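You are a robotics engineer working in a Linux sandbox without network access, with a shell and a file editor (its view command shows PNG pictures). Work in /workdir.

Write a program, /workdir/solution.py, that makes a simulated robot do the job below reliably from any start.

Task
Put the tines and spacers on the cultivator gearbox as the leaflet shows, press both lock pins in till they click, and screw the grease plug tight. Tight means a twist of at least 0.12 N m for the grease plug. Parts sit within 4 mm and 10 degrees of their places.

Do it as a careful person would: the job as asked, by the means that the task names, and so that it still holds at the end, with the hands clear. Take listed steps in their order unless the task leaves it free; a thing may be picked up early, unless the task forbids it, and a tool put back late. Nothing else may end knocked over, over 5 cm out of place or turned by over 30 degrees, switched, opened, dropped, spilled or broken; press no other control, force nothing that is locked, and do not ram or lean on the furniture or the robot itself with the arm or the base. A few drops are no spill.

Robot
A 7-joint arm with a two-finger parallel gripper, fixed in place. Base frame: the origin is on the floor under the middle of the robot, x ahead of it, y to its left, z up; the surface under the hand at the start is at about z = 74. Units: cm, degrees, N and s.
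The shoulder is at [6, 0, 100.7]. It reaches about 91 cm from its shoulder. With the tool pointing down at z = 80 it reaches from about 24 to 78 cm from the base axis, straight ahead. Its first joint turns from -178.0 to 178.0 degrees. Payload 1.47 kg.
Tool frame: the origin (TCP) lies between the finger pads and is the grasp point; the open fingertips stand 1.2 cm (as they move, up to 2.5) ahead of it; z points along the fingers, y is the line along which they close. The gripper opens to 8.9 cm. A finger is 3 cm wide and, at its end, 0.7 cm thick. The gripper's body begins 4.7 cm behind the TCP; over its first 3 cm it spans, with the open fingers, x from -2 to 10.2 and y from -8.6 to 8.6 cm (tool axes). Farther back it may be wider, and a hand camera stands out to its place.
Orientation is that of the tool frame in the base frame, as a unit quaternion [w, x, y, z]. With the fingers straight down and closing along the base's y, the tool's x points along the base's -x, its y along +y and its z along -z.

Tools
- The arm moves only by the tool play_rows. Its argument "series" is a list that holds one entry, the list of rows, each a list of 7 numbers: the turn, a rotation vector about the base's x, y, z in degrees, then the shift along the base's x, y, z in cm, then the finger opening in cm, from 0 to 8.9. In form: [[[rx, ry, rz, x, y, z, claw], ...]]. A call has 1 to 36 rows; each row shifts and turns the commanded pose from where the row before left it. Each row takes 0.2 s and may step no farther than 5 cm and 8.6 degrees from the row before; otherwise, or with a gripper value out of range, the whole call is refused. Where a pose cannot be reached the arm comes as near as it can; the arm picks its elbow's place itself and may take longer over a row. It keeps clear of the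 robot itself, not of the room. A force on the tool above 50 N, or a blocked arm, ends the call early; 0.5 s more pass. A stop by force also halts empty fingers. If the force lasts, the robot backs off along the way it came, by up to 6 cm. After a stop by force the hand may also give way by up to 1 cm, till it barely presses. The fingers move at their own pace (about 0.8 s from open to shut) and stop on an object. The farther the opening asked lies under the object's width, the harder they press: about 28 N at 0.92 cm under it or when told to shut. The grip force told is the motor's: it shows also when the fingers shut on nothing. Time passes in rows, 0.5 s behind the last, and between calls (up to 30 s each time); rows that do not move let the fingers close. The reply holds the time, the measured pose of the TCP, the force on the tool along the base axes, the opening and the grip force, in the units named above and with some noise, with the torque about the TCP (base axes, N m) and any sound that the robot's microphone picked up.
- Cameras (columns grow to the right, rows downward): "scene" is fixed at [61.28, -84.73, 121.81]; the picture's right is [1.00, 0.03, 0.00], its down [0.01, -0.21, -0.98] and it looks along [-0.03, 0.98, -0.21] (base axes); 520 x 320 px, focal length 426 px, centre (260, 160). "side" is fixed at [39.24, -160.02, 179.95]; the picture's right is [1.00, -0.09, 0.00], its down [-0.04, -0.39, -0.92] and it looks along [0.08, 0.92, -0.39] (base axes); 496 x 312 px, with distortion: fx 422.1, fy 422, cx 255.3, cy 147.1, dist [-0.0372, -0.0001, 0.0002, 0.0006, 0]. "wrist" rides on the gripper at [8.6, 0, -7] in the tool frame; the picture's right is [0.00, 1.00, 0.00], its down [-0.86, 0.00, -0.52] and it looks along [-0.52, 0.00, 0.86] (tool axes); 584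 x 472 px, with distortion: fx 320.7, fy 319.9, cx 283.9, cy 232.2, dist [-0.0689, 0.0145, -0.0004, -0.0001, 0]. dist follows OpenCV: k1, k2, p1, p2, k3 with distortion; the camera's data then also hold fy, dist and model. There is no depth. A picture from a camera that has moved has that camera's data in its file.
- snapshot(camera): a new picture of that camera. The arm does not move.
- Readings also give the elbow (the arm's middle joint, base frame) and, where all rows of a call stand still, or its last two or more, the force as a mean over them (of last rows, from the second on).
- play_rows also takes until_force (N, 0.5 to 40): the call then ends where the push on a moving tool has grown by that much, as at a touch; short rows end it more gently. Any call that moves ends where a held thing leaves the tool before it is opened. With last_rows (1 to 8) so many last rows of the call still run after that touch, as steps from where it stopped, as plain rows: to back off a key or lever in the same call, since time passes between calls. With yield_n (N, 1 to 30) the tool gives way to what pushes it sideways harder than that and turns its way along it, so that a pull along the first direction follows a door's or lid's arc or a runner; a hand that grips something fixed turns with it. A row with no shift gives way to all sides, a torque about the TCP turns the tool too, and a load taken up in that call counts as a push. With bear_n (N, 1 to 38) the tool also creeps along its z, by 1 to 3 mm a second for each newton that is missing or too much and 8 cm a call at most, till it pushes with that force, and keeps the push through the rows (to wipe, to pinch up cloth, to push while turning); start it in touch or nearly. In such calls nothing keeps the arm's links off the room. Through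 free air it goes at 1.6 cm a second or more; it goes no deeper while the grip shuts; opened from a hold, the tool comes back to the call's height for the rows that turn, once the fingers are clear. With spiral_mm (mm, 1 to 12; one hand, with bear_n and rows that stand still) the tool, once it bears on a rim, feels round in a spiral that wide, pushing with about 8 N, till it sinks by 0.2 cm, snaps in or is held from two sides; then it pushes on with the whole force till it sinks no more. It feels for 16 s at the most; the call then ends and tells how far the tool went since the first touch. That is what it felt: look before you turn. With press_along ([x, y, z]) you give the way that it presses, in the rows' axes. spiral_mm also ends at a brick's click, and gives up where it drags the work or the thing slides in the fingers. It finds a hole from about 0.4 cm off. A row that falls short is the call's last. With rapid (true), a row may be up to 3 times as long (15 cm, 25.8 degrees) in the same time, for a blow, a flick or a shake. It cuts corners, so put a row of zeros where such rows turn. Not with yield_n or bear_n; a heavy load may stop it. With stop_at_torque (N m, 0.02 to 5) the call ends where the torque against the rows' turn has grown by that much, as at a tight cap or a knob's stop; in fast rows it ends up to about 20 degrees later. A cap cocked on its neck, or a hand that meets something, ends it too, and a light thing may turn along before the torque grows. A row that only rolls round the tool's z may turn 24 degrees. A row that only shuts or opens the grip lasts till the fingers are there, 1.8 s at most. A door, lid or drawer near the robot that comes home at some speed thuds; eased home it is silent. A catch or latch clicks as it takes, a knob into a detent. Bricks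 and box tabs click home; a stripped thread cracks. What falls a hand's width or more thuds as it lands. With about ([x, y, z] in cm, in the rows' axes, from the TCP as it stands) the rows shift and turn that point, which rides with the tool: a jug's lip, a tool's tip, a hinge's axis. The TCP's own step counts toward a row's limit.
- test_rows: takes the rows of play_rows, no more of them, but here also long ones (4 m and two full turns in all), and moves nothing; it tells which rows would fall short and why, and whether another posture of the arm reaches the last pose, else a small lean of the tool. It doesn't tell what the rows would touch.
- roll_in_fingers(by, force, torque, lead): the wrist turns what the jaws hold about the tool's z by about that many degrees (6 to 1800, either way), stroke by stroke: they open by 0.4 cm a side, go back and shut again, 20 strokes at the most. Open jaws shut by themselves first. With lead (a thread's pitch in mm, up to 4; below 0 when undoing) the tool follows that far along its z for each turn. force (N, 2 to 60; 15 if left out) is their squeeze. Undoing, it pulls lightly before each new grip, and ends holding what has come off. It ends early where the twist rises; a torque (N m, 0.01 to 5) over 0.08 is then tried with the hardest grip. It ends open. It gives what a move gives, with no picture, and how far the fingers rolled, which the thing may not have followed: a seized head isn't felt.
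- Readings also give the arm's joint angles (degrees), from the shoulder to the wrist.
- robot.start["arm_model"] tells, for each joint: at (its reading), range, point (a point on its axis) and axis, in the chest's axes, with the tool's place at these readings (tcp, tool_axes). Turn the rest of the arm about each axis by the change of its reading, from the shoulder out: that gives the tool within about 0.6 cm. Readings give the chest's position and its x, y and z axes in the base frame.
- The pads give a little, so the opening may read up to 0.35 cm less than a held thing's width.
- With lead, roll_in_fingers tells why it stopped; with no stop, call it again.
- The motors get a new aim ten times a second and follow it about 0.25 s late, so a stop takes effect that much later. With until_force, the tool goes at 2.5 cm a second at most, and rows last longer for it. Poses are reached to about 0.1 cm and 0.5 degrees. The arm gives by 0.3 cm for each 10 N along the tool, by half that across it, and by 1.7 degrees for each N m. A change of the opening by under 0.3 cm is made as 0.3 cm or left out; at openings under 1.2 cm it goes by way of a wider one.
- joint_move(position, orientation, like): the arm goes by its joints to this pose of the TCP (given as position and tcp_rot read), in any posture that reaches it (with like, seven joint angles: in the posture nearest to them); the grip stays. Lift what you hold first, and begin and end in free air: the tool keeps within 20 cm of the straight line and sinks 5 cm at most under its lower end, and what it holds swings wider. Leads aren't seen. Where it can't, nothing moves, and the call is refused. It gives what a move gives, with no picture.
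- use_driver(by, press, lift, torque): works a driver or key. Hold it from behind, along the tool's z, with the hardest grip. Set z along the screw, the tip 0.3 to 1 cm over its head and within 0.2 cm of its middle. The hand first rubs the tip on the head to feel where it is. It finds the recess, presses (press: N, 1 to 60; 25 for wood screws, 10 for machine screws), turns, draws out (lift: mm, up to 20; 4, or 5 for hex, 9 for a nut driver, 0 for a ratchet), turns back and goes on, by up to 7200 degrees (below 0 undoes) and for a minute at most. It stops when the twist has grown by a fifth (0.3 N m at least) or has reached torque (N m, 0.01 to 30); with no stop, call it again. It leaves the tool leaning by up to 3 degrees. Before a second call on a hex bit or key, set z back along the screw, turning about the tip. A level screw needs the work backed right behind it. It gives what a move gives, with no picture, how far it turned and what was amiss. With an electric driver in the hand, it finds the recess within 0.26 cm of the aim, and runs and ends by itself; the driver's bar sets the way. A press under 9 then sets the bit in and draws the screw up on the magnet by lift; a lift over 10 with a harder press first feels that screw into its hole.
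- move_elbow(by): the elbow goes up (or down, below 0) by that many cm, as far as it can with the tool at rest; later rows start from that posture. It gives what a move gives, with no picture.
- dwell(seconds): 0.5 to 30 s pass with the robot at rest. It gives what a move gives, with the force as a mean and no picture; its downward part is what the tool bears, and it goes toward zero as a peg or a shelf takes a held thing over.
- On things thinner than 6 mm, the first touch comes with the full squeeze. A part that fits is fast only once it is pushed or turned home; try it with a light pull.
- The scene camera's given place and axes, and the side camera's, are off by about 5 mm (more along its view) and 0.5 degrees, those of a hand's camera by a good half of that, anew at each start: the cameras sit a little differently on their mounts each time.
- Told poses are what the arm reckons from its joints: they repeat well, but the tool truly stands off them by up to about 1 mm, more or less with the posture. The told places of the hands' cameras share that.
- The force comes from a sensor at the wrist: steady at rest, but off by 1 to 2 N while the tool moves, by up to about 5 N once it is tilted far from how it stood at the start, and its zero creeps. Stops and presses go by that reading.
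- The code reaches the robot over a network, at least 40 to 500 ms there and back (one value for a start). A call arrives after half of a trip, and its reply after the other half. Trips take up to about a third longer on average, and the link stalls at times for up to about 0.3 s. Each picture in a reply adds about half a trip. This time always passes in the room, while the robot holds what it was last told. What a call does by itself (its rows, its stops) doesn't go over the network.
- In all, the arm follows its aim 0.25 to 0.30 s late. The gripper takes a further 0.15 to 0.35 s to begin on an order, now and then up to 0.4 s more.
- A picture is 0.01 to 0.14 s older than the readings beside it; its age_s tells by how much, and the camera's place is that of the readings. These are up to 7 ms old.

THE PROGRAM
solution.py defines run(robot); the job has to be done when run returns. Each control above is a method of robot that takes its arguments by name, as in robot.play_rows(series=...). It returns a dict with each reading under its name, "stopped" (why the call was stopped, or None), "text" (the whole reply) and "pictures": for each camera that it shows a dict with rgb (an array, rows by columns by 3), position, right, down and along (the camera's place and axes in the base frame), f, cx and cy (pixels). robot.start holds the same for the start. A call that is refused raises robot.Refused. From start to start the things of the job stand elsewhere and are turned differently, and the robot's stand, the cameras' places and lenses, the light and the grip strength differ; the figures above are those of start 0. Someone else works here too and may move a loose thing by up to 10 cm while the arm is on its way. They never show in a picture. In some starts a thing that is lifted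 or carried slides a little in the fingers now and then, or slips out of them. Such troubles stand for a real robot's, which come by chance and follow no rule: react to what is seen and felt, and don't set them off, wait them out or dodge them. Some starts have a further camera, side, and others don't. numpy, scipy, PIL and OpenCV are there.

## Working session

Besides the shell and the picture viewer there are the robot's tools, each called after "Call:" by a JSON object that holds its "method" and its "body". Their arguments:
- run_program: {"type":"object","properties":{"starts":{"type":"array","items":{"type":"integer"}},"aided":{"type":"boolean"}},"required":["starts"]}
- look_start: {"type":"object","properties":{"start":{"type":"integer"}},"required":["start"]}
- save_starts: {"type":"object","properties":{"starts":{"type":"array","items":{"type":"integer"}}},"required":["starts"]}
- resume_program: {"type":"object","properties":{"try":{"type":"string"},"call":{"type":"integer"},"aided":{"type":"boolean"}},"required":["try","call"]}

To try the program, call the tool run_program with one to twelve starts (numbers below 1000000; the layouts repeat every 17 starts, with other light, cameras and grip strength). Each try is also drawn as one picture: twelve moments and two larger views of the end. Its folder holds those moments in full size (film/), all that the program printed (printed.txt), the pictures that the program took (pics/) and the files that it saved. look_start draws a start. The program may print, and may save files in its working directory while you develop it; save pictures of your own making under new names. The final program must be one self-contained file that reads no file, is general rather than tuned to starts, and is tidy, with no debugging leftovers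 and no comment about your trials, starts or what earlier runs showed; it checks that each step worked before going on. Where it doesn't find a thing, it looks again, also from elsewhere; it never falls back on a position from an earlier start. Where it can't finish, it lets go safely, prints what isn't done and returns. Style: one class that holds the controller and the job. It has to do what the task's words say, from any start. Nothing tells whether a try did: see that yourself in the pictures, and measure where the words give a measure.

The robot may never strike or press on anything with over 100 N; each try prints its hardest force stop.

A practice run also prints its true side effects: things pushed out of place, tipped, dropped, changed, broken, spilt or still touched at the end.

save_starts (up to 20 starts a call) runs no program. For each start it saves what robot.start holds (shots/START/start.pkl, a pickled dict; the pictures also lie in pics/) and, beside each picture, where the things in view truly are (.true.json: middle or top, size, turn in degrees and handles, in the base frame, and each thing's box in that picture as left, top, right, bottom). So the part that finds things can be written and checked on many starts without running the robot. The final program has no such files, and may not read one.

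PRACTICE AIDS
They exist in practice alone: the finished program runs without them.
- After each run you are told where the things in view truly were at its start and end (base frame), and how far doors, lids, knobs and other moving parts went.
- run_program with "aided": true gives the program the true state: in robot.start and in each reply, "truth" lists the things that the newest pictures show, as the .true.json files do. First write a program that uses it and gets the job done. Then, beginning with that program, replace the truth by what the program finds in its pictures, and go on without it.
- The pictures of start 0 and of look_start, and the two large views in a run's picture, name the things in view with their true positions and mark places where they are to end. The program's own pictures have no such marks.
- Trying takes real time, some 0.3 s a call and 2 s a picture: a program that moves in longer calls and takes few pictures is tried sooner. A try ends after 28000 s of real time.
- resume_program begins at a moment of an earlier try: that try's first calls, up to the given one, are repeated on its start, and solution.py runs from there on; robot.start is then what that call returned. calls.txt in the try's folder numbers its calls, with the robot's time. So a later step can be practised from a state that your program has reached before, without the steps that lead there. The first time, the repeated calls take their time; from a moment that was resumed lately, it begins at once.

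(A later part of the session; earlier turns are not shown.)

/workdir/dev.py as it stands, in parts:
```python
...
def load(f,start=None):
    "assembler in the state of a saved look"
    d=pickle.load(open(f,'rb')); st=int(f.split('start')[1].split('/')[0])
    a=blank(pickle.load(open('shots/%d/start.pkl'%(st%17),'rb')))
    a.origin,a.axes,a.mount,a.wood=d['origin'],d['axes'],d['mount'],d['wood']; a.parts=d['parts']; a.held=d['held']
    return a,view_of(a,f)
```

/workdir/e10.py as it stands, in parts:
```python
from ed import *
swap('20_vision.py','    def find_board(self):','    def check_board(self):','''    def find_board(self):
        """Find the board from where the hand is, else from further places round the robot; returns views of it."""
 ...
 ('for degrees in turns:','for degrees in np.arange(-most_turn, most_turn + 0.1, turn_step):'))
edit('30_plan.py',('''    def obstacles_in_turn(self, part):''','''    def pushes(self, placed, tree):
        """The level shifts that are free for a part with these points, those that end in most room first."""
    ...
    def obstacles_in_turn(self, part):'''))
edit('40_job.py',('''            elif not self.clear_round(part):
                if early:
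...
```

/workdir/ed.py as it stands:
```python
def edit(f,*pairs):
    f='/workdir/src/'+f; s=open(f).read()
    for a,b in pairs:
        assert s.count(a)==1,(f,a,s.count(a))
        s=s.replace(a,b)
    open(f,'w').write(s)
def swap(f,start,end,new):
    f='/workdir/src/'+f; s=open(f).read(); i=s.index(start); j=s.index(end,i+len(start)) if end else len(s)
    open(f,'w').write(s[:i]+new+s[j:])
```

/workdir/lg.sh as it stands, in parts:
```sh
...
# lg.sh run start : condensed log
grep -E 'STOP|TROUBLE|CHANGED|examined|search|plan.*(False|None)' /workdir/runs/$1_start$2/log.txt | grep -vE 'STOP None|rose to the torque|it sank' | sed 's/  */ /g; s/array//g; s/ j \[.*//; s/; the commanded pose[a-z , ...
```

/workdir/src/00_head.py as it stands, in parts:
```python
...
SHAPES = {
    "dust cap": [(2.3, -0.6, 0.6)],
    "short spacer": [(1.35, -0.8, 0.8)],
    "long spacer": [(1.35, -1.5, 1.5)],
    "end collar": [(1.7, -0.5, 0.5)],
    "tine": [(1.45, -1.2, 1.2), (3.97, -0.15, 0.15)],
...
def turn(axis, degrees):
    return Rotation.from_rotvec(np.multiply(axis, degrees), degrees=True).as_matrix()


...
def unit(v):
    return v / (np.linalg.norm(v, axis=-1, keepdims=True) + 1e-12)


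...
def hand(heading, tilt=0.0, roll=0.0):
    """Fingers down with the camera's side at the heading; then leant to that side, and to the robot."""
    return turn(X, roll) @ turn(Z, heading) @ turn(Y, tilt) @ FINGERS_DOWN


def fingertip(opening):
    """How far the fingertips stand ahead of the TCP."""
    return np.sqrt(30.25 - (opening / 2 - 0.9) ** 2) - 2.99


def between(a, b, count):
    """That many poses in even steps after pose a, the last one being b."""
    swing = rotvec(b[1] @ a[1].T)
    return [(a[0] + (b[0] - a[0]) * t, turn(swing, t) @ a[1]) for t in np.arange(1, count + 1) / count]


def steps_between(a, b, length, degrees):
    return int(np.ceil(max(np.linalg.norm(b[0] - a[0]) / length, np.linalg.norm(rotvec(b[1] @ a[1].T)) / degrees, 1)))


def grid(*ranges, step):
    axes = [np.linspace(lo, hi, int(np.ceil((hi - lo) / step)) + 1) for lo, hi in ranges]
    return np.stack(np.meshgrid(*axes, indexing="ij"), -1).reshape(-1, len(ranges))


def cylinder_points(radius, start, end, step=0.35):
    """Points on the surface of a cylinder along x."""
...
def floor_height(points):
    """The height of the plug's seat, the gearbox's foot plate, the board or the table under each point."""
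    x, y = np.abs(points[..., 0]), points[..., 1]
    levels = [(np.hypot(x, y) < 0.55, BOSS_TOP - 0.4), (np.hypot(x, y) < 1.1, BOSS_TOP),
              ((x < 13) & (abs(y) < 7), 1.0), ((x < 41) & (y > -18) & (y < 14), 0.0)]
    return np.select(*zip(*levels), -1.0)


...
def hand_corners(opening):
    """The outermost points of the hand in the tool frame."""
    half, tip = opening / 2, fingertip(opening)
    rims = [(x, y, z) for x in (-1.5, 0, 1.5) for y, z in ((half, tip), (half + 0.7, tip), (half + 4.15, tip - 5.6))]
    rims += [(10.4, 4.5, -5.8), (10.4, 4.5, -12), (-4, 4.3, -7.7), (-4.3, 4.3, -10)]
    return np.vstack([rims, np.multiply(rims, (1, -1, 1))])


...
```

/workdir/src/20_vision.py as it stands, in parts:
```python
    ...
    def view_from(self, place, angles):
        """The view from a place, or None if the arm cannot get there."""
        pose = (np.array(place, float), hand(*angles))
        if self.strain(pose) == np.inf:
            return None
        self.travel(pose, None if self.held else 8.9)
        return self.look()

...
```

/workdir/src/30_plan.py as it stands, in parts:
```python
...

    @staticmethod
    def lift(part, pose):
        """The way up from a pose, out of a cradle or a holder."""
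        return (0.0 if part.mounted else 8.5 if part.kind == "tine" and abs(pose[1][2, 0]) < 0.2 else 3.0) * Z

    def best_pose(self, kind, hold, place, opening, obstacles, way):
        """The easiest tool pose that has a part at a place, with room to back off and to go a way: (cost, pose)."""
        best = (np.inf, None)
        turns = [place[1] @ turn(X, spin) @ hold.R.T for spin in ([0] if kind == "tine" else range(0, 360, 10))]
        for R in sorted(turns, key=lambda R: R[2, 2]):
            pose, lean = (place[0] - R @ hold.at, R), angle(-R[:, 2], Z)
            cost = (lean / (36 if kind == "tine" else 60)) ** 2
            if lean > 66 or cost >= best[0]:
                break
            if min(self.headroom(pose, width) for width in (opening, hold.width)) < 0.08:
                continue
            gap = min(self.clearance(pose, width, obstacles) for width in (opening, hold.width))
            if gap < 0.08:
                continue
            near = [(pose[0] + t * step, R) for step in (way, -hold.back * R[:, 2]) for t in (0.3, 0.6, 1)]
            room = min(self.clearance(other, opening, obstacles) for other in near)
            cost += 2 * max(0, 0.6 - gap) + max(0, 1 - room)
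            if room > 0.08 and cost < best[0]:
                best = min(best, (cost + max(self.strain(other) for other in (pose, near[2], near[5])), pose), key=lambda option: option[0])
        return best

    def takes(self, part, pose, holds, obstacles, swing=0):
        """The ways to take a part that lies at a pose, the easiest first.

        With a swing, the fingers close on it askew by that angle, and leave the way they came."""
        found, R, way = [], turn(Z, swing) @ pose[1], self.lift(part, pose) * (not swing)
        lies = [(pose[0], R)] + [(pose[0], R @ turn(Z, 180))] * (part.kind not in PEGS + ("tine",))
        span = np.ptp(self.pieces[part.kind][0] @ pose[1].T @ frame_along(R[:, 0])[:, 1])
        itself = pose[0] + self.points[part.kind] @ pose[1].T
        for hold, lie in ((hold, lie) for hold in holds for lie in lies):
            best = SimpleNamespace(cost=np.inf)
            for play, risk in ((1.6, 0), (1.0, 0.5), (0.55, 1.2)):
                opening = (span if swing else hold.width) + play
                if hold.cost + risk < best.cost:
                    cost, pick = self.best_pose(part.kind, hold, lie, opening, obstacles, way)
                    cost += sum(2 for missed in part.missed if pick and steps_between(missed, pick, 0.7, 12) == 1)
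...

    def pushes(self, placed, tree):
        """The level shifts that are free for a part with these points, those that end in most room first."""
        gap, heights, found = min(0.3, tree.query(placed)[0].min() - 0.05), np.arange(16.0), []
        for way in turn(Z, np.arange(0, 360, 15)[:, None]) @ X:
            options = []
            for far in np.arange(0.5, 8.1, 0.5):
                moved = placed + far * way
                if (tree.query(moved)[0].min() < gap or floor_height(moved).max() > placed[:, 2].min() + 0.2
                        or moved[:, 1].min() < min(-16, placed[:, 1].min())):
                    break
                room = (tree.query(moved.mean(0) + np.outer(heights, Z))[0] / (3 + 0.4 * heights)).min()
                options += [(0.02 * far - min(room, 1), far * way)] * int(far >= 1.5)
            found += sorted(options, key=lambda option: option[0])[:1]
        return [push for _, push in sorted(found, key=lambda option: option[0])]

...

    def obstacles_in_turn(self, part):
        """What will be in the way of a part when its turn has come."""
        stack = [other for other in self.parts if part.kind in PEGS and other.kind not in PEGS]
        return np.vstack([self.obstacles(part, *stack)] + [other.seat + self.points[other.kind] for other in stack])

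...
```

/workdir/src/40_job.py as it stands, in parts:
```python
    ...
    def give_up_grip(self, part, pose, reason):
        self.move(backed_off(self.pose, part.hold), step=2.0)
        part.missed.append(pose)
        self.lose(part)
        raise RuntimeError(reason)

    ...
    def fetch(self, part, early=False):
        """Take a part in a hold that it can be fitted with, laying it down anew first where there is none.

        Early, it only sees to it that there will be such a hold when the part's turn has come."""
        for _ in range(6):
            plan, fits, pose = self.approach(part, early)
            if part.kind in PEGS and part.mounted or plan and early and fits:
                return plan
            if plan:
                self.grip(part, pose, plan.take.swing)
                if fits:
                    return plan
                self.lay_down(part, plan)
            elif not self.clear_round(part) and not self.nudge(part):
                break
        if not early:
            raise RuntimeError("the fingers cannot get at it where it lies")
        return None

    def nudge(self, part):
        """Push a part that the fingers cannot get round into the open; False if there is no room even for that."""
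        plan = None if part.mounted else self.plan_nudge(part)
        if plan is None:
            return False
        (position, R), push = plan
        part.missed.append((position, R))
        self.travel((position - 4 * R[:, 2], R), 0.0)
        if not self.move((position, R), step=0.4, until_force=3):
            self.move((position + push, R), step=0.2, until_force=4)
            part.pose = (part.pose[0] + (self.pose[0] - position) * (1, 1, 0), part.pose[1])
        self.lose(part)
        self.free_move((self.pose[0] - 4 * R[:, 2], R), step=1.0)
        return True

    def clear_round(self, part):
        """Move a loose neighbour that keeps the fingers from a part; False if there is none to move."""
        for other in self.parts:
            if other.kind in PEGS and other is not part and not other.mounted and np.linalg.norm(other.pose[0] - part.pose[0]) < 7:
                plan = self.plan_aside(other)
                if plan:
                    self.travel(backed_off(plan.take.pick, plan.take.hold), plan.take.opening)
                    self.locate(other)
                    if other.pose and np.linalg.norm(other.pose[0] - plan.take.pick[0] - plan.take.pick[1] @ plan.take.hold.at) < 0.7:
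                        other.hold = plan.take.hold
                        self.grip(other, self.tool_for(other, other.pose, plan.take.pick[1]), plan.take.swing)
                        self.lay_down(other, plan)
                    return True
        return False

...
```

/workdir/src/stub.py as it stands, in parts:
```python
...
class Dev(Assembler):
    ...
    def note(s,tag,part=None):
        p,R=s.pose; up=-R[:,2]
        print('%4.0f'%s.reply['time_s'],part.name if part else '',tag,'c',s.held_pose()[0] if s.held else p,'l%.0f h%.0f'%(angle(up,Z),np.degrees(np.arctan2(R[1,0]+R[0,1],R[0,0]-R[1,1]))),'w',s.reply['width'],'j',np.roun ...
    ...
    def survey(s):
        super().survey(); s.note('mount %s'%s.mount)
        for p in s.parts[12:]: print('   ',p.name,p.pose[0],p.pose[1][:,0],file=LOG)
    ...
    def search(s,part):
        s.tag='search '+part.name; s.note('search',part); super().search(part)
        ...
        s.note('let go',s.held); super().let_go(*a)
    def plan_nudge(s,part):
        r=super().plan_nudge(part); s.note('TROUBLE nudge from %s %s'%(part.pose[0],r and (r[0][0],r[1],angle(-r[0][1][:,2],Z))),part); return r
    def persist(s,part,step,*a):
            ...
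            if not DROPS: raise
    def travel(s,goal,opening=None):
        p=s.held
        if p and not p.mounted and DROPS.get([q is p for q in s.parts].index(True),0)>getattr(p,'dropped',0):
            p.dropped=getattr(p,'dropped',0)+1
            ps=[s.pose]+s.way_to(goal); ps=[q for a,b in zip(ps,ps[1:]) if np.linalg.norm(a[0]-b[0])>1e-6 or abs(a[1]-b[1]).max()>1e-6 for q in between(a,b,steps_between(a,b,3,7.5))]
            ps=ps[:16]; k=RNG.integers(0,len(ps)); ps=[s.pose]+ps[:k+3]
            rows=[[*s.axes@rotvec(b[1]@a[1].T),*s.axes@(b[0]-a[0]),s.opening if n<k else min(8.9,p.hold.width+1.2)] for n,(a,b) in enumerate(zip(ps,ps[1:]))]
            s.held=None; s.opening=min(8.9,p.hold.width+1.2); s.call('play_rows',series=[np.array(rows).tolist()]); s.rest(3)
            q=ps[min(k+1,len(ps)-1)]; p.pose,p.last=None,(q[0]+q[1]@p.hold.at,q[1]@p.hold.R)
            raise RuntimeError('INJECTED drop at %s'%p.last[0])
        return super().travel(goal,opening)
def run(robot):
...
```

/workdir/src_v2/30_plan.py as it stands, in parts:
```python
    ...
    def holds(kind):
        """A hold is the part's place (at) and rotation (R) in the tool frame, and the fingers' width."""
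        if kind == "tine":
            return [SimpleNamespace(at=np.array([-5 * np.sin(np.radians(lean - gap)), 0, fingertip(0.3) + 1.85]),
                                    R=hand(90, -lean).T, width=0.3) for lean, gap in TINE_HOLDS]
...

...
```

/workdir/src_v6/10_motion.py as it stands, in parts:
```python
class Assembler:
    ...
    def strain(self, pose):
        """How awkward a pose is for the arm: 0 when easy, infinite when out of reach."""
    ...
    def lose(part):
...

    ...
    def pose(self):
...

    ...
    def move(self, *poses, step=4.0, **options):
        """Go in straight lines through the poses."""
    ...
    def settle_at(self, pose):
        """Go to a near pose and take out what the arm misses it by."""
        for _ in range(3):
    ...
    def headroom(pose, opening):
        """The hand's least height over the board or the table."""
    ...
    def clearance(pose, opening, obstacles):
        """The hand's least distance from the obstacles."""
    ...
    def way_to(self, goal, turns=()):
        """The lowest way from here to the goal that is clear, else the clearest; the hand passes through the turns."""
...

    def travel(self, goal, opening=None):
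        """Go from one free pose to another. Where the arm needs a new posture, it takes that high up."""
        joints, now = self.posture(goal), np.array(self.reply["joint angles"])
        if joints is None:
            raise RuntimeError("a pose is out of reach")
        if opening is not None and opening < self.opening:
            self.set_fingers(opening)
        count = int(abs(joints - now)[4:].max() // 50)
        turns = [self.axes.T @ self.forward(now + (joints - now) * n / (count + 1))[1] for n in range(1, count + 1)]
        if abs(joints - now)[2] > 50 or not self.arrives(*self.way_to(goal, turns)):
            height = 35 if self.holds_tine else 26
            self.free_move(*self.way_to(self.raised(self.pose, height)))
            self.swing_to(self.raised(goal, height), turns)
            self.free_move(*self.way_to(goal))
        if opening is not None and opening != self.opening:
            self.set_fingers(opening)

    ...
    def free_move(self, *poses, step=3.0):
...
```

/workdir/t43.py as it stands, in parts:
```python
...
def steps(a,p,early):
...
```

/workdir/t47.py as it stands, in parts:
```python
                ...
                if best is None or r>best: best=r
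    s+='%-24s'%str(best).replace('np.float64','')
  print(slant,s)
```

```bash
cd /workdir && for s in 61 3 12 7; do echo == $s; sed 's/  */ /g; s/array//g; s/; the commanded pose[a-z ,'"'"']*//; s/(\[/[/g; s/\])/]/g; s/np.float64//g' runs/034_start$s/log.txt | grep -v "search c" | sed 's/ c \[.* l\([0-9]*\) h/ l\1 h/; s/ j \[.*//; s/tilt [0-9/]*//' | cut -c1-170; done; tail -4 runs/034_start7/log.txt
```

```text
== 61
 4 joint_move l31 h180 w 8.89
 sightings 16 [33.46 40.81 75. ] -44.93930344601197
 25 mount [ 0.15 0. 0.04 -0.26 0.27 0.13] l22 h-2 w 8.89
 right lock pin [ 5.72 -14.75 0.63] [ 0.77 -0.64 0. ]
 left lock pin [ -4.94 -13.89 0.63] [-0.75 -0.66 0. ]
 grease plug [ 1.4 -10.3 1.55] [ 0. 0. -1.]
 54 right lock pin #9 examined [ 5.72 -14.75 0.63] ([ 5.72, -14.69, 0.63], [ 0.77, -0.63, 0. ]) err mm[-1 0 0]  l0 h-180 w 8.89
 54 right lock pin TROUBLE nudge from [ 5.72 -14.69 0.63] ([ 10.18, -17.39, 2.64], [-1.3 , 0.75, 0. ], (0.0)) l0 h-180 w 8.89
 81 right lock pin #11 examined [ 4.46 -13.95 0.63] ([ 5.47, -14.5 , 0.63], [ 0.56, -0.83, 0. ]) err mm[-2 0 0]  l0 h-180 w 8.89
 81 right lock pin TROUBLE nudge from [ 5.47 -14.5 0.63] ([ 9.33, -17.1 , 2.64], [-1.3 , 0.75, 0. ], (0.0)) l0 h-180 w 8.89
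 110 right lock pin #13 examined [ 4.27 -13.71 0.63] ([ 5.39, -14.42, 0.63], [ 0.34, -0.94, 0. ]) err mm[-1 0 0]  l0 h180 w 8.89
 126 left lock pin #15 examined [ -4.94 -13.89 0.63] ([ -4.88, -13.88, 0.63], [-0.76, -0.65, 0. ]) err mm[-2 0 0]  l0 h-180 w 8.89
 126 left lock pin TROUBLE nudge from [ -4.88 -13.88 0.63] ([ -7.06, -17.16, 2.64], [0.75, 1.3 , 0. ], (0.0)) l0 h-180 w 8.89
 156 left lock pin #17 examined [ -4.11 -12.57 0.63] ([ -4.85, -13.6 , 0.63], [-0.91, -0.42, 0. ]) err mm[-2 1 0]  l0 h-135 w 8.84
 156 left lock pin TROUBLE nudge from [ -4.85 -13.6 0.63] ([ -6.87, -16.28, 2.64], [0.75, 1.3 , 0. ], (0.0)) l0 h-135 w 8.84
 188 left lock pin #19 examined [ -4.09 -12.32 0.63] ([ -4.59, -13.33, 0.63], [-0.97, -0.23, 0. ]) err mm[-2 1 0]  l0 h-135 w 8.89
 206 grease plug #21 examined [ 1.4 -10.3 1.55] ([ 1.44, -10.3 , 1.64], [ 0.07, -0.05, -1. ]) err mm[-1 0 1]  l20 h135 w 8.89
 206 grease plug TROUBLE nudge from [ 1.44 -10.3 1.64] ([-1.44, -9.53, 2.64], [ 2.41, -0.65, 0. ], (0.0)) l20 h135 w 8.89
 239 grease plug #23 examined [ 1.44 -10.3 1.64] ([ 1.43, -10.3 , 1.64], [ 0.06, -0.06, -1. ]) err mm[-1 0 1]  l20 h135 w 8.89
 239 grease plug TROUBLE nudge from [ 1.43 -10.3 1.64] ([ -1.45, -10.12, 3.02], [ 2.41, -0.65, 0. ], (20.00000000000001)) l20 h135 w 8.89
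 270 grease plug #25 examined [ 3.8 -10.96 1.64] ([ 3.33, -10.45, 1.55], [ 0., -0., -1.]) err mm[-2 1 0]  l0 h-135 w 8.89
 284 right lock pin #26 located [-0.1 -0.1 0. ] err mm[-2 -1 0]  l20 h20 w 5.68
 289 right lock pin gripped l20 h20 w 4.07
 292 right lock pin #27 held err mm[-1 -1 0]  l10 h60 w 4.07
 295 right lock pin let go l10 h60 w 4.07
 299 right lock pin #28 located [0.1 0.2 0. ] err mm[-1 -1 0]  l10 h60 w 5.13
 299 left lock pin no plan l10 h60 w 5.13
== 3
 sightings 16 [44.02 37.17 75. ] -44.94956091994414
 23 mount [-0.09 0.29 -0.23 0.14 -0.23 -0.1 ] l22 h-2 w 8.88
 right lock pin [ 12.67 -15.42 0.63] [-0.67 -0.74 0. ]
 left lock pin [ -0.1 -20.42 -0.37] [ 0.74 -0.68 0. ]
 grease plug [ 6.3 -16.02 1.55] [ 0. 0. -1.]
 54 right lock pin #8 examined [ 12.67 -15.42 0.63] ([ 12.68, -15.34, 0.85], [-0.66, -0.75, -0.02]) err mm[-1 -1 2]  l0 h-0 w 8.88
 54 right lock pin TROUBLE nudge from [ 12.68 -15.34 0.85] ([ 9.55, -16.6 , 2.64], [1.45, 0.39, 0. ], (0.0)) l0 h-0 w 8.88
 75 right lock pin #10 examined [ 14.21 -14.97 0.85] ([ 12.86, -15.48, 0.63], [-0.58, -0.81, 0. ]) err mm[-1 -2 -1]  l0 h0 w 8.88
 75 right lock pin TROUBLE nudge from [ 12.86 -15.48 0.63] ([ 8.98, -18.07, 2.64], [1.3 , 0.75, 0. ], (0.0)) l0 h0 w 8.88
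 96 right lock pin #12 examined [ 14.07 -14.72 0.63] ([ 13.01, -15.47, 0.63], [-0.37, -0.93, 0. ]) err mm[-1 -1 0]  l0 h0 w 8.88
 105 left lock pin #14 examined [ -0.1 -20.42 -0.37] ([ -0.18, -20.43, -0.37], [ 0.72, -0.69, 0. ]) err mm[-2 -2 -1]  l0 h-0 w 8.88
 105 left lock pin TROUBLE nudge from [ -0.18 -20.43 -0.37] ([ 3.34, -20.92, 1.64], [-1.5, 0. , 0. ], (0.0)) l0 h-0 w 8.88
 126 left lock pin #16 examined [ -1.75 -20.48 -0.37] ([ -0.97, -20.77, -0.04], [ 0.61, -0.79, -0.12]) err mm[ 0 -1 2]  l0 h0 w 8.83
 126 left lock pin TROUBLE nudge from [ -0.97 -20.77 -0.04] ([ -4.04, -21.33, 1.64], [1.5, 0. , 0. ], (0.0)) l0 h0 w 8.83
 148 left lock pin #18 examined [ 0.6 -20.83 -0.04] ([ -0.58, -20.49, -0.37], [ 0.58, -0.81, 0. ]) err mm[-2 -2 0]  l0 h-0 w 8.88
 157 grease plug #20 examined [ 6.3 -16.02 1.55] ([ 6.28, -15.98, 1.55], [ 0., 0., -1.]) err mm[-1 -1 0]  l0 h-0 w 8.88
 157 grease plug TROUBLE nudge from [ 6.28 -15.98 1.55] ([ 7.66, -18.36, 2.64], [-0.75, 1.3 , 0. ], (0.0)) l0 h-0 w 8.88
 179 grease plug #22 examined [ 5.53 -14.63 1.55] ([ 5.61, -14.91, 1.55], [ 0., -0., -1.]) err mm[-1 -1 0]  l0 h-0 w 8.88
 179 grease plug TROUBLE nudge from [ 5.61 -14.91 1.55] ([ 6.39, -17.81, 2.64], [-0.39, 1.45, 0. ], (0.0)) l0 h-0 w 8.88
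 201 grease plug #24 examined [ 5.26 -13.4 1.55] ([ 5.63, -13.9 , 1.55], [ 0., -0., -1.]) err mm[-1 0 0]  l0 h-180 w 8.88
 209 right lock pin #25 located [ 0.1 -0. 0. ] err mm[-1 -2 0]  l0 h158 w 5.67
 214 right lock pin gripped l0 h154 w 4.08
 222 right lock pin #26 held err mm[0 1 0]  l0 h-30 w 4.08
 228 right lock pin let go l0 h-30 w 4.08
 231 right lock pin #27 located [-0.1 0.1 0. ] err mm[0 0 1]  l0 h-30 w 5.08
 238 left lock pin #28 located [-0. -0.1 0. ] err mm[-1 -2 0]  l20 h36 w 5.67
 243 left lock pin gripped l20 h38 w 4.13
 250 left lock pin #29 held err mm[ 3 1 -1]  l0 h-150 w 4.08
 258 left lock pin let go l0 h-150 w 4.08
 261 left lock pin #30 located [-0.4 -0.2 0. ] err mm[-1 0 0]  l0 h-150 w 5.13
== 12
 sightings 18 [54.66 40.81 75.02] -44.93942483145385
 26 mount [-0.13 -0.15 -0.02 0.01 0.02 -0.06] l22 h-2 w 8.89
 right lock pin [ 13.04 -10.99 0.63] [-0.76 0.65 0. ]
 left lock pin [-6.01 -8.53 0.63] [-0.62 -0.78 0. ]
 grease plug [ 3.95 -11.33 1.23] [-0.95 -0.31 0. ]
 43 right lock pin #8 examined [ 13.04 -10.99 0.63] ([ 13.05, -11.06, 0.63], [-0.76, 0.65, 0. ]) err mm[-2 0 0]  l0 h0 w 8.89
 43 right lock pin TROUBLE nudge from [ 13.05 -11.06 0.63] ([ 10.09, -10.65, 3.02], [1.45, 0.39, 0. ], (20.00000000000001)) l0 h0 w 8.89
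 66 right lock pin #10 examined [ 13.05 -11.06 0.63] ([ 13.02, -11.06, 0.63], [-0.76, 0.65, 0. ]) err mm[-2 1 0]  l0 h0 w 8.89
 66 right lock pin TROUBLE nudge from [ 13.02 -11.06 0.63] ([ 9.82, -10.47, 2.73], [1.45, 0.39, 0. ], (20.00000000000001)) l0 h0 w 8.89
 87 right lock pin #12 examined [ 13.02 -11.06 0.63] ([ 13.04, -11.08, 0.63], [-0.78, 0.63, 0. ]) err mm[-2 0 0]  l0 h-0 w 8.89
 105 left lock pin #14 examined [-6.01 -8.53 0.63] ([-5.98, -8.53, 0.63], [-0.62, -0.79, 0. ]) err mm[-2 -1 0]  l20 h45 w 8.89
 105 left lock pin TROUBLE nudge from [-5.98 -8.53 0.63] ([-7.67, -6.93, 3.64], [ 1.75, -3.03, 0. ], (0.0)) l20 h45 w 8.89
 133 left lock pin #16 examined [-5.4 -9.58 0.63] ([-5.72, -8.81, 0.83], [-0.62, -0.79, -0.04]) err mm[-3 0 1]  l20 h0 w 8.89
 133 left lock pin TROUBLE nudge from [-5.72 -8.81 0.83] ([-7.29, -7.43, 3.64], [ 1.5, -2.6, 0. ], (0.0)) l20 h0 w 8.89
 176 left lock pin #18 examined [ -4.11 -11.34 0.83] no l0 h-135 w 8.89
 196 left lock pin #21 examined [-5.54 -8.95 0.63] ([-5.59, -8.95, 0.85], [-0.62, -0.79, 0.01]) err mm[-3 0 2]  l20 h45 w 8.89
 216 grease plug #23 examined [ 3.95 -11.33 1.23] ([ 4. , -11.24, 1.23], [-0.95, -0.3 , 0. ]) err mm[-3 1 0]  l0 h-135 w 8.89
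 216 grease plug TROUBLE nudge from [ 4. -11.24 1.23] ([ 2.17, -8.49, 3.64], [ 0.75, -1.3 , 0. ], (0.0)) l0 h-135 w 8.89
 255 grease plug #25 examined [ 4. -11.24 1.23] ([ 3.99, -11.21, 1.23], [-0.95, -0.32, 0. ]) err mm[-3 1 0]  l0 h-135 w 8.89
 255 grease plug TROUBLE nudge from [ 3.99 -11.21 1.23] ([ 1.92, -8.86, 2.73], [ 0.75, -1.3 , 0. ], (20.00000000000001)) l0 h-135 w 8.89
 288 grease plug #27 examined [ 4.76 -12.51 1.23] ([ 4.24, -11.44, 1.38], [-0.99, -0.14, -0.01]) err mm[-2 0 1]  l0 h180 w 8.89
 296 right lock pin #28 located [0.2 0.2 0. ] err mm[0 3 0]  l0 h-129 w 5.67
 302 right lock pin gripped l0 h-133 w 4.11
 307 right lock pin #29 held err mm[0 0 0]  l0 h150 w 4.11
 312 right lock pin let go l0 h150 w 4.11
 316 right lock pin #30 located [0. 0.1 0. ] err mm[0 1 1]  l0 h149 w 5.12
 328 left lock pin #31 located [0.1 0. 0. ] err mm[-2 0 2]  l10 h-38 w 4.6
 334 left lock pin gripped l10 h-37 w 4.08
 343 left lock pin #32 held err mm[0 0 2]  l0 h150 w 4.08
 348 left lock pin let go l0 h150 w 4.08
 352 left lock pin #33 located [-0.4 0.3 0. ] err mm[0 1 0]  l0 h150 w 5.07
== 7
 sightings 16 [44.15 51.19 75.01] -44.97717241842605
 22 mount [-0.18 0.03 0.03 -0.28 -0.28 -0.05] l22 h-2 w 8.89
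 right lock pin [ 0.87 11.5 0.63] [-0.32 0.95 0. ]
 left lock pin [ -8.4 -17.04 0.63] [ 0.97 -0.26 0. ]
 grease plug [ 3.2 -13.1 1.55] [ 0. 0. -1.]
 43 right lock pin #8 examined [ 0.87 11.5 0.63] ([ 0.82, 11.47, 0.63], [-0.35, 0.94, 0. ]) err mm[-1 -1 0]  l15 h-45 w 8.89
 43 right lock pin TROUBLE nudge from [ 0.82 11.47 0.63] ([ 3.66, 12.33, 3.07], [-1.3 , 0.75, 0. ], (39.99999999999999)) l15 h-45 w 8.89
 81 joint_move l20 h90 w 0.0
  43 right lock pin #8 examined [ 0.87 11.5   0.63] (array([ 0.82, 11.47,  0.63]), array([-0.35,  0.94,  0.  ])) err mm[-1 -1  0] tilt 90/90 c [ 9.62  2.77 17.66] l15 h-45 w 8.89 j [ 12  84   6  55 129]
  43 right lock pin TROUBLE nudge from [ 0.82 11.47  0.63] (array([ 3.66, 12.33,  3.07]), array([-1.3 ,  0.75,  0.  ]), np.float64(39.99999999999999)) c [ 9.62  2.77 17.66] l15 h-45 w 8.89 j [ 12  84   6  55 129]
  76 right lock pin search c [ 4.2  11.25  6.11] l40 h90 w 0.0 j [ 45  81 -12  24  -6]
  81  joint_move c [-0.45 11.64 26.01] l20 h90 w 0.0 j [ 26  47 -25  68  17]
```

```bash
cd /workdir && python - <<'EOF'
from ed import *
swap('30_plan.py','    def pushes(self, placed, tree):','    def obstacles_in_turn','''    @staticmethod
    def pushes(placed, tree):
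        """The level shifts that are free for a part with these points, those that end in most room first."""
        gap, heights, found = min(0.3, tree.query(placed)[0].min() - 0.05), np.arange(16.0), []
        for way in turn(Z, np.arange(0, 360, 15)[:, None]) @ X:
            options = []
            for far in np.arange(0.5, 8.1, 0.5):
                moved = placed + far * way
                if (tree.query(moved)[0].min() < gap or floor_height(moved).max() > placed[:, 2].min() + 0.4
                        or moved[:, 1].min() < min(-16, placed[:, 1].min())):
                    break
                room = (tree.query(moved.mean(0) + np.outer(heights, Z))[0] / (3 + 0.4 * heights)).min()
                options += [(0.02 * far - min(room, 1), far * way)] * int(far >= 2)
            found += sorted(options, key=lambda option: option[0])[:1]
        return [push for _, push in sorted(found, key=lambda option: option[0])]

    def behind(self, placed, aim, way, R):
        """The pose that has the shut fingertips low behind these points, on the way to an aim; None if they would miss."""
        corners = hand_corners(0) @ R.T
        lowest = corners[corners[:, 2] < corners[:, 2].min() + 0.6]
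        for back in np.arange(0, 12, 0.25):
            position = aim - back * way - lowest.mean(0)
            height = min(floor_height(position + lowest).max(), 1.0) + 0.3
            position[2] = height - lowest[:, 2].min()
            if self.clearance((position, R), 0, placed) > 0.3:
                return (position, R) if back > 0.5 and height < placed[:, 2].max() - 0.7 else None
        return None

    def plan_nudge(self, part):
        """The poses between which the shut fingertips push a part's body into the open, and the push; or None."""
        (middle, turned), obstacles = part.pose, self.obstacles(part)
        placed, body = (middle + points @ turned.T for points in (self.points[part.kind], cylinder_points(*SHAPES[part.kind][0])))
        obstacles = obstacles[np.linalg.norm(obstacles - middle, axis=1) < 35]
        leans = [np.eye(3)] + [turn(turn(Z, side) @ X, lean) for lean in (20, 40) for side in range(0, 360, 45)]
        for push in self.pushes(placed, cKDTree(obstacles)):
            aims = [middle + aside * np.cross(Z, unit(push)) for aside in (0, 0.8, -0.8)]
            for aim, R in ((aim, lean @ hand(heading)) for aim in aims for lean in leans for heading in range(0, 360, 30)):
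                start, touch = (self.behind(points, aim, unit(push), R) for points in (placed, body))
                if start and touch and all(steps_between(missed, start, 0.7, 12) > 1 for missed in part.missed):
                    end = (np.r_[(touch[0] + push)[:2], start[0][2]], R)
                    poses = [(position - back * R[:, 2], R) for back in (0, 2, 4) for position, _ in [start] + between(start, end, 5)]
                    if (all(min(self.headroom(pose, 0), self.clearance(pose, 0, obstacles)) > 0.28 for pose in poses)
                            and max(self.strain(pose) for pose in (start, end, poses[-6], poses[-1])) < 2):
                        return start, end, push
        return None

''')
swap('40_job.py','        (position, R), push = plan','        self.lose(part)\n        self.free_move((self.pose[0] - 4','''        (position, R), end, push = plan
        part.missed.append((position, R))
        self.travel((position - 4 * R[:, 2], R), 0.0)
        self.move((position, R), step=0.4, until_force=5)
        if np.linalg.norm(self.pose[0] - position) < 0.3 and not self.move(end, step=0.2, until_force=6):
            part.pose = (part.pose[0] + push, part.pose[1])
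''')
edit('10_motion.py',('''    def travel(self, goal, opening=None):
        """Go from one free pose to another. Where the arm needs a new posture, it takes that high up."""''','''    def travel(self, goal, opening=None, exact=True):
        """Go from one free pose to another, or near it. Where the arm needs a new posture, it takes that high up."""'''),
('''            self.free_move(*self.way_to(goal))
''','''            (self.free_move if exact else self.arrives)(*self.way_to(goal))
'''))
edit('20_vision.py',('self.travel(pose, None if self.held else 8.9)','self.travel(pose, None if self.held else 8.9, exact=False)'))
edit('stub.py',('def travel(s,goal,opening=None):','def travel(s,goal,opening=None,exact=True):'),('return super().travel(goal,opening)','return super().travel(goal,opening,exact)'),('(r[0][0],r[1],angle','(r[0][0],r[2],angle'))
EOF
sed -i 's/r\[1\]/r[2]/g' t53.py
cat > src/exp.py <<'EOF'

def run(robot):
    global LOG,RNG
    LOG=open('log.txt','w'); RNG=np.random.default_rng(0)
    a=Dev(robot); a.survey()
    for p in a.parts[12:]:
        for k in range(2):
            try:
                a.search(p) if p.pose is None else None
                a.nudge(p)
            except RuntimeError as e: a.note('TROUBLE '+str(e),p)
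        a.search(p) if p.pose is None else None
EOF
./mk.sh src/stub.py src/cfg.py src/exp.py; export OMP_NUM_THREADS=1
python - <<'EOF'
from t43 import *
a,v=load('runs/033_start64/070_survey.pkl'); p=a.parts[13]; print(p.pose[0]); t=time.time(); r=a.plan_nudge(p); print(r,time.time()-t); print(steps(a,p,False))
EOF
```

```text
[-11.77 -12.04   0.63]
((array([-13.39, -14.86,   2.74]), array([[-0., -1.,  0.],
       [-1.,  0.,  0.],
       [ 0.,  0., -1.]])), (array([-12.39, -13.13,   2.74]), array([[-0., -1.,  0.],
       [-1.,  0.,  0.],
       [ 0.,  0., -1.]])), array([1.  , 1.73, 0.  ])) 9.599624156951904
NONE
```

Call:
{"method": "run_program", "body": {"starts": [61,12,7], "aided": true}}

```text
start 61: the program ran to its end; ended at 232 s after 96 calls; force stops 0; side effects: none; picture: runs/035_start61/film.png
truly, at the start (base frame, cm): dust cap middle [11.4, 44.6, 77.3], turned -135.0 degrees; short spacer middle [7.1, 48.8, 76.3], turned -135.0 degrees; star tine middle [15.9, 61.8, 82.7], turned 45.0 degrees; long spacer middle [2.4, 53.6, 76.3], turned -135.0 degrees; star tine middle [9.5, 68.2, 82.7], turned 45.0 degrees; end collar middle [-2.3, 58.2, 76.7], turned -135.0 degrees; dust cap middle [37.5, 18.4, 77.3], turned -135.0 degrees; short spacer middle [41.8, 14.2, 76.3], turned -135.0 degrees; star tine middle [54.8, 22.9, 82.7], turned 45.0 degrees; long spacer middle [46.5, 9.4, 76.3], turned -135.0 degrees; star tine middle [61.1, 16.6, 82.7], turned 45.0 degrees; end collar middle [51.2, 4.8, 76.7], turned -135.0 degrees; lock pin middle [19.2, 34.4, 75.6], turned 87.0 degrees; lock pin middle [27.3, 25.2, 75.6], turned 5.0 degrees; grease plug middle [27.3, 32.4, 76.1], turned -98.0 degrees; cultivator gearbox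 middle [34.7, 41.7, 83.6], turned -45.0 degrees
truly, at the end (base frame, cm): dust cap middle [11.4, 44.6, 77.3], turned -135.0 degrees; short spacer middle [7.1, 48.8, 76.3], turned -135.0 degrees; star tine middle [15.9, 61.8, 82.7], turned 45.0 degrees; long spacer middle [2.4, 53.6, 76.3], turned -135.0 degrees; star tine middle [9.5, 68.2, 82.7], turned 45.0 degrees; end collar middle [-2.3, 58.2, 76.7], turned -135.0 degrees; dust cap middle [37.5, 18.4, 77.3], turned -135.0 degrees; short spacer middle [41.8, 14.2, 76.3], turned -135.0 degrees; star tine middle [54.8, 22.9, 82.7], turned 45.0 degrees; long spacer middle [46.5, 9.4, 76.3], turned -135.0 degrees; star tine middle [61.1, 16.6, 82.7], turned 45.0 degrees; end collar middle [51.2, 4.8, 76.7], turned -135.0 degrees; lock pin middle [20.8, 35.8, 75.6], turned 63.0 degrees; lock pin middle [29.1, 29.2, 75.6], turned 150.0 degrees; grease plug middle [27.2, 32.8, 76.0], turned -106.0 degrees; cultivator gearbox middle [34.7, 41.7, 83.6], turned -45.0 degrees

start 12: the program ran to its end; ended at 225 s after 89 calls; force stops 0; side effects: none; picture: runs/035_start12/film.png
truly, at the start (base frame, cm): dust cap middle [32.6, 44.6, 77.3], turned -135.0 degrees; short spacer middle [28.3, 48.8, 76.3], turned -135.0 degrees; star tine middle [37.1, 61.8, 82.7], turned 45.0 degrees; star tine middle [30.7, 68.2, 82.7], turned 45.0 degrees; dust cap middle [58.7, 18.4, 77.3], turned -135.0 degrees; short spacer middle [63.0, 14.2, 76.3], turned -135.0 degrees; star tine middle [76.0, 22.9, 82.7], turned 45.0 degrees; long spacer middle [67.7, 9.4, 76.3], turned -135.0 degrees; star tine middle [82.3, 16.6, 82.7], turned 45.0 degrees; end collar middle [72.4, 4.8, 76.7], turned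 -135.0 degrees; lock pin middle [43.5, 38.8, 75.6], turned 97.0 degrees; lock pin middle [56.1, 24.7, 75.6], turned 5.0 degrees; grease plug middle [49.3, 30.0, 76.2], turned 63.0 degrees
truly, at the end (base frame, cm): dust cap middle [32.6, 44.6, 77.3], turned -135.0 degrees; star tine middle [37.1, 61.8, 82.7], turned 45.0 degrees; star tine middle [30.7, 68.2, 82.7], turned 45.0 degrees; dust cap middle [58.7, 18.4, 77.3], turned -135.0 degrees; short spacer middle [63.0, 14.2, 76.3], turned -135.0 degrees; star tine middle [76.0, 22.9, 82.7], turned 45.0 degrees; long spacer middle [67.7, 9.4, 76.3], turned -135.0 degrees; star tine middle [82.3, 16.6, 82.7], turned 45.0 degrees; end collar middle [72.4, 4.8, 76.7], turned -135.0 degrees; lock pin middle [43.5, 37.5, 75.6], turned -94.0 degrees; lock pin middle [56.3, 22.8, 75.7], turned -13.0 degrees; grease plug middle [47.9, 26.4, 76.3], turned -109.0 degrees; cultivator gearbox middle [55.9, 41.7, 83.6], turned -45.0 degrees; tine kit board middle [53.4, 39.2, 78.3], turned -45.0 degrees

start 7: the program ran to its end; ended at 173 s after 68 calls; force stops 0; side effects: none; picture: runs/035_start7/film.png
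truly, at the start (base frame, cm): dust cap middle [22.0, 55.2, 77.3], turned -135.0 degrees; short spacer middle [17.7, 59.4, 76.3], turned -135.0 degrees; star tine middle [26.5, 72.4, 82.7], turned 45.0 degrees; long spacer middle [13.0, 64.2, 76.3], turned -135.0 degrees; star tine middle [20.1, 78.8, 82.7], turned 45.0 degrees; end collar middle [8.3, 68.8, 76.7], turned -135.0 degrees; dust cap middle [48.1, 29.0, 77.3], turned -135.0 degrees; short spacer middle [52.4, 24.8, 76.3], turned -135.0 degrees; star tine middle [65.4, 33.5, 82.7], turned 45.0 degrees; long spacer middle [57.1, 20.1, 76.3], turned -135.0 degrees; star tine middle [71.7, 27.2, 82.7], turned 45.0 degrees; end collar middle [61.8, 15.4, 76.7], turned -135.0 degrees; lock pin middle [26.7, 44.3, 75.6], turned 29.0 degrees; lock pin middle [53.4, 59.7, 75.6], turned -27.0 degrees; grease plug middle [37.2, 39.7, 76.1], turned 114.0 degrees
truly, at the end (base frame, cm): dust cap middle [22.0, 55.2, 77.3], turned -135.0 degrees; short spacer middle [17.7, 59.4, 76.3], turned -135.0 degrees; star tine middle [26.5, 72.4, 82.7], turned 45.0 degrees; long spacer middle [13.0, 64.2, 76.3], turned -135.0 degrees; star tine middle [20.1, 78.8, 82.7], turned 45.0 degrees; end collar middle [8.3, 68.8, 76.7], turned -135.0 degrees; dust cap middle [48.1, 29.0, 77.3], turned -135.0 degrees; short spacer middle [52.4, 24.8, 76.3], turned -135.0 degrees; star tine middle [65.4, 33.5, 82.7], turned 45.0 degrees; long spacer middle [57.1, 20.1, 76.3], turned -135.0 degrees; star tine middle [71.7, 27.2, 82.7], turned 45.0 degrees; end collar middle [61.8, 15.4, 76.7], turned -135.0 degrees; lock pin middle [30.9, 45.3, 75.7], turned -167.0 degrees; grease plug middle [37.4, 39.3, 76.1], turned 109.0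 degrees; cultivator gearbox middle [45.3, 52.3, 83.6], turned -45.0 degrees; tine kit board middle [42.8, 49.9, 78.3], turned -45.0 degrees
```

```bash
cd /workdir && for s in 61 12 7; do echo == $s; sed 's/  */ /g; s/array//g; s/; the commanded pose[a-z ,'"'"']*//; s/(\[/[/g; s/\])/]/g; s/np.float64//g' runs/035_start$s/log.txt | grep -v "search c" | sed 's/ c \[.* l\([0-9]*\) h.*//; s/ j \[.*//; s/tilt [0-9/]*//;s/err mm.*//' | cut -c1-170 | tail -n +6; done
```

```text
== 61
 grease plug [ 1.4 -10.3 1.55] [ 0. 0. -1.]
 26 right lock pin TROUBLE nudge from [ 5.73 -14.74 0.63] ([ 10.27, -17.36, 2.74], [-1.73, 1. , 0. ], (0.0))
 69 right lock pin #9 examined [ 3.99 -13.74 0.63] ([ 4.87, -13.61, 0.8 ], [-0. , -1. , -0.04]) 
 69 right lock pin TROUBLE nudge from [ 4.87 -13.61 0.8 ] ([ 3.71, -17.96, 2.74], [0.52, 1.93, 0. ], (0.0))
 101 right lock pin #11 examined [ 5.39 -11.68 0.8 ] ([ 4.68, -10.26, 0.63], [ 0.25, -0.97, 0. ]) 
 101 left lock pin TROUBLE nudge from [ -4.96 -13.89 0.63] ([ -5.86, -17.27, 2.74], [0.52, 1.93, 0. ], (0.0))
 120 joint_move
 134 left lock pin #13 examined [ -4.96 -13.89 0.63] ([ -4.86, -13.61, 0.63], [-0.89, -0.45, 0. ]) 
 134 left lock pin TROUBLE nudge from [ -4.86 -13.61 0.63] ([ -5.58, -16.27, 2.74], [0.52, 1.93, 0. ], (0.0))
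 168 left lock pin #15 examined [ -4.35 -11.68 0.63] ([ -4.53, -12.25, 0.63], [-0.97, -0.26, 0. ]) 
 168 grease plug TROUBLE nudge from [ 1.4 -10.3 1.55] ([ 3.12, -12.66, 3.21], [-1.41, 1.41, 0. ], (40.000000000000014))
 197 grease plug #17 examined [ 1.4 -10.3 1.55] ([ 0.6 , -9.59, 1.5 ], [ 0.47, -0.46, -0.75]) 
 197 grease plug TROUBLE nudge from [ 0.6 -9.59 1.5 ] ([-1.34, -8.82, 3.95], [ 1.73, -1. , 0. ], (19.999999999999975))
 215 joint_move
 232 grease plug #19 examined [ 0.6 -9.59 1.5 ] ([ 0.87, -9.91, 1.47], [ 0.46, -0.47, -0.75]) 
== 12
 26 right lock pin TROUBLE nudge from [ 13.04 -10.99 0.63] ([12.52, -8.3 , 3.15], [ 1.5, -2.6, 0. ], (19.999999999999975))
 70 right lock pin #8 examined [ 14.54 -13.59 0.63] ([ 13.84, -13.22, 0.63], [-0.43, 0.9 , 0. ]) 
 70 right lock pin TROUBLE nudge from [ 13.84 -13.22 0.63] ([ 13.84, -15.72, 2.74], [0. , 2.5, 0. ], (0.0))
 98 right lock pin #10 examined [ 13.84 -13.22 0.63] ([ 14.26, -12.47, 0.63], [-0.57, 0.82, 0. ]) 
 98 left lock pin TROUBLE nudge from [-6.02 -8.53 0.63] ([-8.39, -8.74, 3.12], [ 2.6, -1.5, 0. ], (20.00000000000001))
 133 left lock pin #12 examined [ -3.42 -10.03 0.63] ([-3.82, -9.48, 0.63], [-0.66, -0.76, 0. ]) 
 133 left lock pin TROUBLE nudge from [-3.82 -9.48 0.63] ([-1.42, -8.97, 3.12], [-1.41, -1.41, 0. ], (20.00000000000001))
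 168 left lock pin #14 examined [ -5.23 -10.89 0.63] ([-4.96, -9.57, 0.63], [-0.75, -0.66, 0. ]) 
 168 grease plug TROUBLE nudge from [ 3.94 -11.33 1.23] ([ 2.06, -8.92, 2.83], [ 1. , -1.73, 0. ], (20.00000000000001))
 193 grease plug #16 examined [ 4.94 -13.07 1.23] ([ 4.52, -12.62, 1.23], [-0.92, -0.39, 0. ]) 
 193 grease plug TROUBLE nudge from [ 4.52 -12.62 1.23] ([ 3.81, -9.96, 2.74], [ 0.52, -1.93, 0. ], (0.0))
 225 grease plug #18 examined [ 5.04 -14.55 1.23] ([ 5.6 , -14.8 , 1.23], [-0.9 , -0.43, 0. ]) 
== 7
 22 right lock pin TROUBLE nudge from [ 0.88 11.5 0.63] None
 22 right lock pin TROUBLE nudge from [ 0.88 11.5 0.63] None
 22 left lock pin TROUBLE nudge from [ -8.4 -17.04 0.63] ([-10.69, -19.34, 2.74], [2.47, 2.47, 0. ], (0.0))
 76 left lock pin #8 examined [ -5.92 -14.56 0.63] ([ -7.37, -14.99, 0.63], [ 0.87, -0.49, 0. ]) 
 76 left lock pin TROUBLE nudge from [ -7.37 -14.99 0.63] ([-10.51, -16.67, 2.83], [1.93, 0.52, 0. ], (20.00000000000001))
 81 joint_move
 105 left lock pin #10 examined [ -5.44 -14.48 0.63] ([ -6.07, -13.05, 0.63], [ 0.85, -0.52, 0. ]) 
 105 grease plug TROUBLE nudge from [ 3.21 -13.1 1.55] ([ 0.95, -10.83, 3.21], [2., 0., 0.], (40.00000000000002))
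 136 grease plug #12 examined [ 5.21 -13.1 1.55] ([ 3.4 , -13.41, 1.55], [ 0., 0., -1.]) 
 136 grease plug TROUBLE nudge from [ 3.4 -13.41 1.55] ([ 0.34, -15.54, 3.17], [1.93, 0.52, 0. ], (40.000000000000014))
 173 grease plug #14 examined [ 5.33 -12.89 1.55] ([ 3.62, -13.25, 1.55], [ 0., 0., -1.]) 
```

```bash
cd /workdir && python - <<'EOF'
from ed import *
edit('30_plan.py',('''        for push in self.pushes(placed, cKDTree(obstacles)):
''','''        pushes = self.pushes(placed, cKDTree(obstacles))
        for push in sorted(pushes, key=lambda push: not self.takes(part, (middle + push, turned), self.holds[part.kind], obstacles)):
'''),
('end = (np.r_[(touch[0] + push)[:2], start[0][2]], R)','end = (np.r_[(touch[0] + push + 0.6 * unit(push))[:2], start[0][2]], R)'))
EOF
export OMP_NUM_THREADS=1
python - <<'EOF'
from t43 import *
a,v=load('runs/033_start64/070_survey.pkl'); p=a.parts[13]; print(p.pose[0]); t=time.time(); r=a.plan_nudge(p); print(r[0][0],r[2],time.time()-t)
placed=p.pose[0]+a.points[p.kind]@p.pose[1].T; ob=a.obstacles(p)
print([(q[:2].round(1),len(a.takes(p,(p.pose[0]+q,p.pose[1]),a.holds[p.kind],ob))) for q in a.pushes(placed,cKDTree(ob))])
p.pose=(p.pose[0]+r[2],p.pose[1]); print(steps(a,p,False))
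EOF
python pk.py v/a.png 2 1 runs/033_start64/067*.pkl runs/033_start64/068*.pkl
```

```text
[-11.77 -12.04   0.63]
[-12.57 -15.67   3.1 ] [0. 2. 0.] 17.860591173171997
[(array([-2.8, -2.8]), 39), (array([-3.5, -2. ]), 39), (array([-3.9, -1. ]), 32), (array([-4.,  0.]), 30), (array([-4.8,  1.3]), 25), (array([-1.5, -2.6]), 8), (array([-6.9,  4. ]), 25), (array([-2.1,  2.1]), 18), (array([-1. ,  1.7]), 17), (array([1. , 1.7]), 0), (array([-0.5,  1.9]), 13), (array([0.5, 1.9]), 0), (array([0., 2.]), 1)]
(4.7)2.8
```

View /workdir/v/a.png

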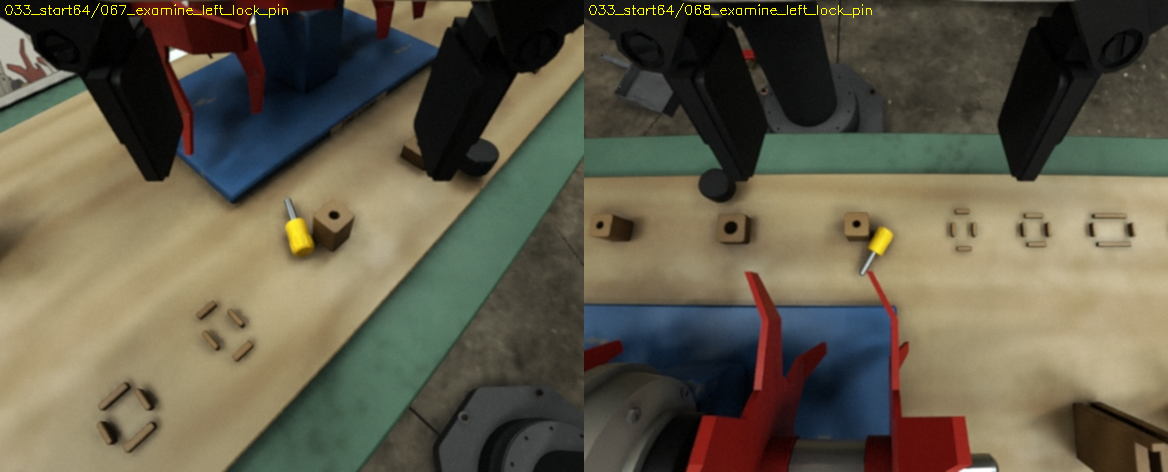

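```bash
cd /workdir && cp -r src src_sweep && python - <<'EOF'
from ed import *
swap('30_plan.py','    def behind(self, placed, aim, way, R):','    def obstacles_in_turn','''    def plan_drag(self, part):
        """The pose that has the shut fingertips on top of a part, and the shift that drags it into the open; or None."""
        (middle, turned), obstacles = part.pose, self.obstacles(part)
        placed = middle + self.points[part.kind] @ turned.T
        top = placed[placed[:, 2] > placed[:, 2].max() - 0.1].mean(0)
        leans = [np.eye(3)] + [turn(turn(Z, side) @ X, lean) for lean in (15, 30, 45) for side in range(0, 360, 45)]
        shifts = self.free_shifts(placed, cKDTree(obstacles))
        for shift in sorted(shifts, key=lambda shift: not self.takes(part, (middle + shift, turned), self.holds[part.kind], obstacles)):
            for R in (lean @ hand(heading) for lean in leans for heading in range(0, 360, 15)):
                tips = grid((-1.5, 1.5), (-0.7, 0.7), (fingertip(0),) * 2, step=0.3) @ R.T
                start = (top - tips[tips[:, 2] < tips[:, 2].min() + 0.05].mean(0), R)
                poses = [(start[0] + t * shift - back * R[:, 2], R) for t in (0, 1, 0.25, 0.5, 0.75) for back in (0, 2, 4)]
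                if (all(steps_between(missed, start, 0.7, 12) > 1 for missed in part.missed)
                        and all(min(self.headroom(pose, 0), self.clearance(pose, 0, obstacles)) > 0.25 for pose in poses)
                        and max(self.strain(pose) for pose in poses[:6]) < 2):
                    return start, shift
        return None

''')
edit('30_plan.py',('def pushes(placed, tree):','def free_shifts(placed, tree):'),('[push for _, push in sorted(found','[shift for _, shift in sorted(found'))
swap('40_job.py','    def nudge(self, part):','    def clear_round','''    def drag(self, part):
        """Draw a part that the fingers cannot get round into the open, under their tips; False if there is no room for that."""
        plan = None if part.mounted else self.plan_drag(part)
        if plan is None:
            return False
        (position, R), shift = plan
        part.missed.append((position, R))
        self.travel((position - 4 * R[:, 2], R), 0.0)
        self.settle_at((position + 0.5 * Z, R))
        self.shift(-1.0 * Z, step=0.1, until_force=2.5)
        self.shift(shift, step=0.15, bear_n=3, press_along=(0, 0, -1))
        part.pose = (part.pose[0] + 0.7 * shift, part.pose[1])
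        self.lose(part)
        self.free_move((self.pose[0] + 0.5 * Z, R), (self.pose[0] - 4 * R[:, 2], R), step=0.5)
        return True

''')
edit('40_job.py',('self.nudge(part)','self.drag(part)'))
edit('stub.py',('def plan_nudge(s,part):','def plan_drag(s,part):'),('super().plan_nudge','super().plan_drag'),('(r[0][0],r[2],angle','(r[0][0],r[1],angle'))
EOF
sed -i 's/r\[2\]/r[1]/g; s/plan_nudge/plan_drag/' t53.py; sed -i 's/a.nudge/a.drag/' src/exp.py
./mk.sh src/stub.py src/cfg.py src/exp.py; export OMP_NUM_THREADS=1
python - <<'EOF'
from t43 import *
a,v=load('runs/033_start64/070_survey.pkl'); p=a.parts[13]; print(p.pose[0]); t=time.time(); r=a.plan_drag(p); print(r,time.time()-t)
EOF
```

```text
[-11.77 -12.04   0.63]
((array([-11.27, -11.13,   3.99]), array([[-0.71, -0.71,  0.  ],
       [-0.68,  0.68,  0.26],
       [-0.18,  0.18, -0.97]])), array([-2.83, -2.83,  0.  ])) 6.446311712265015
```

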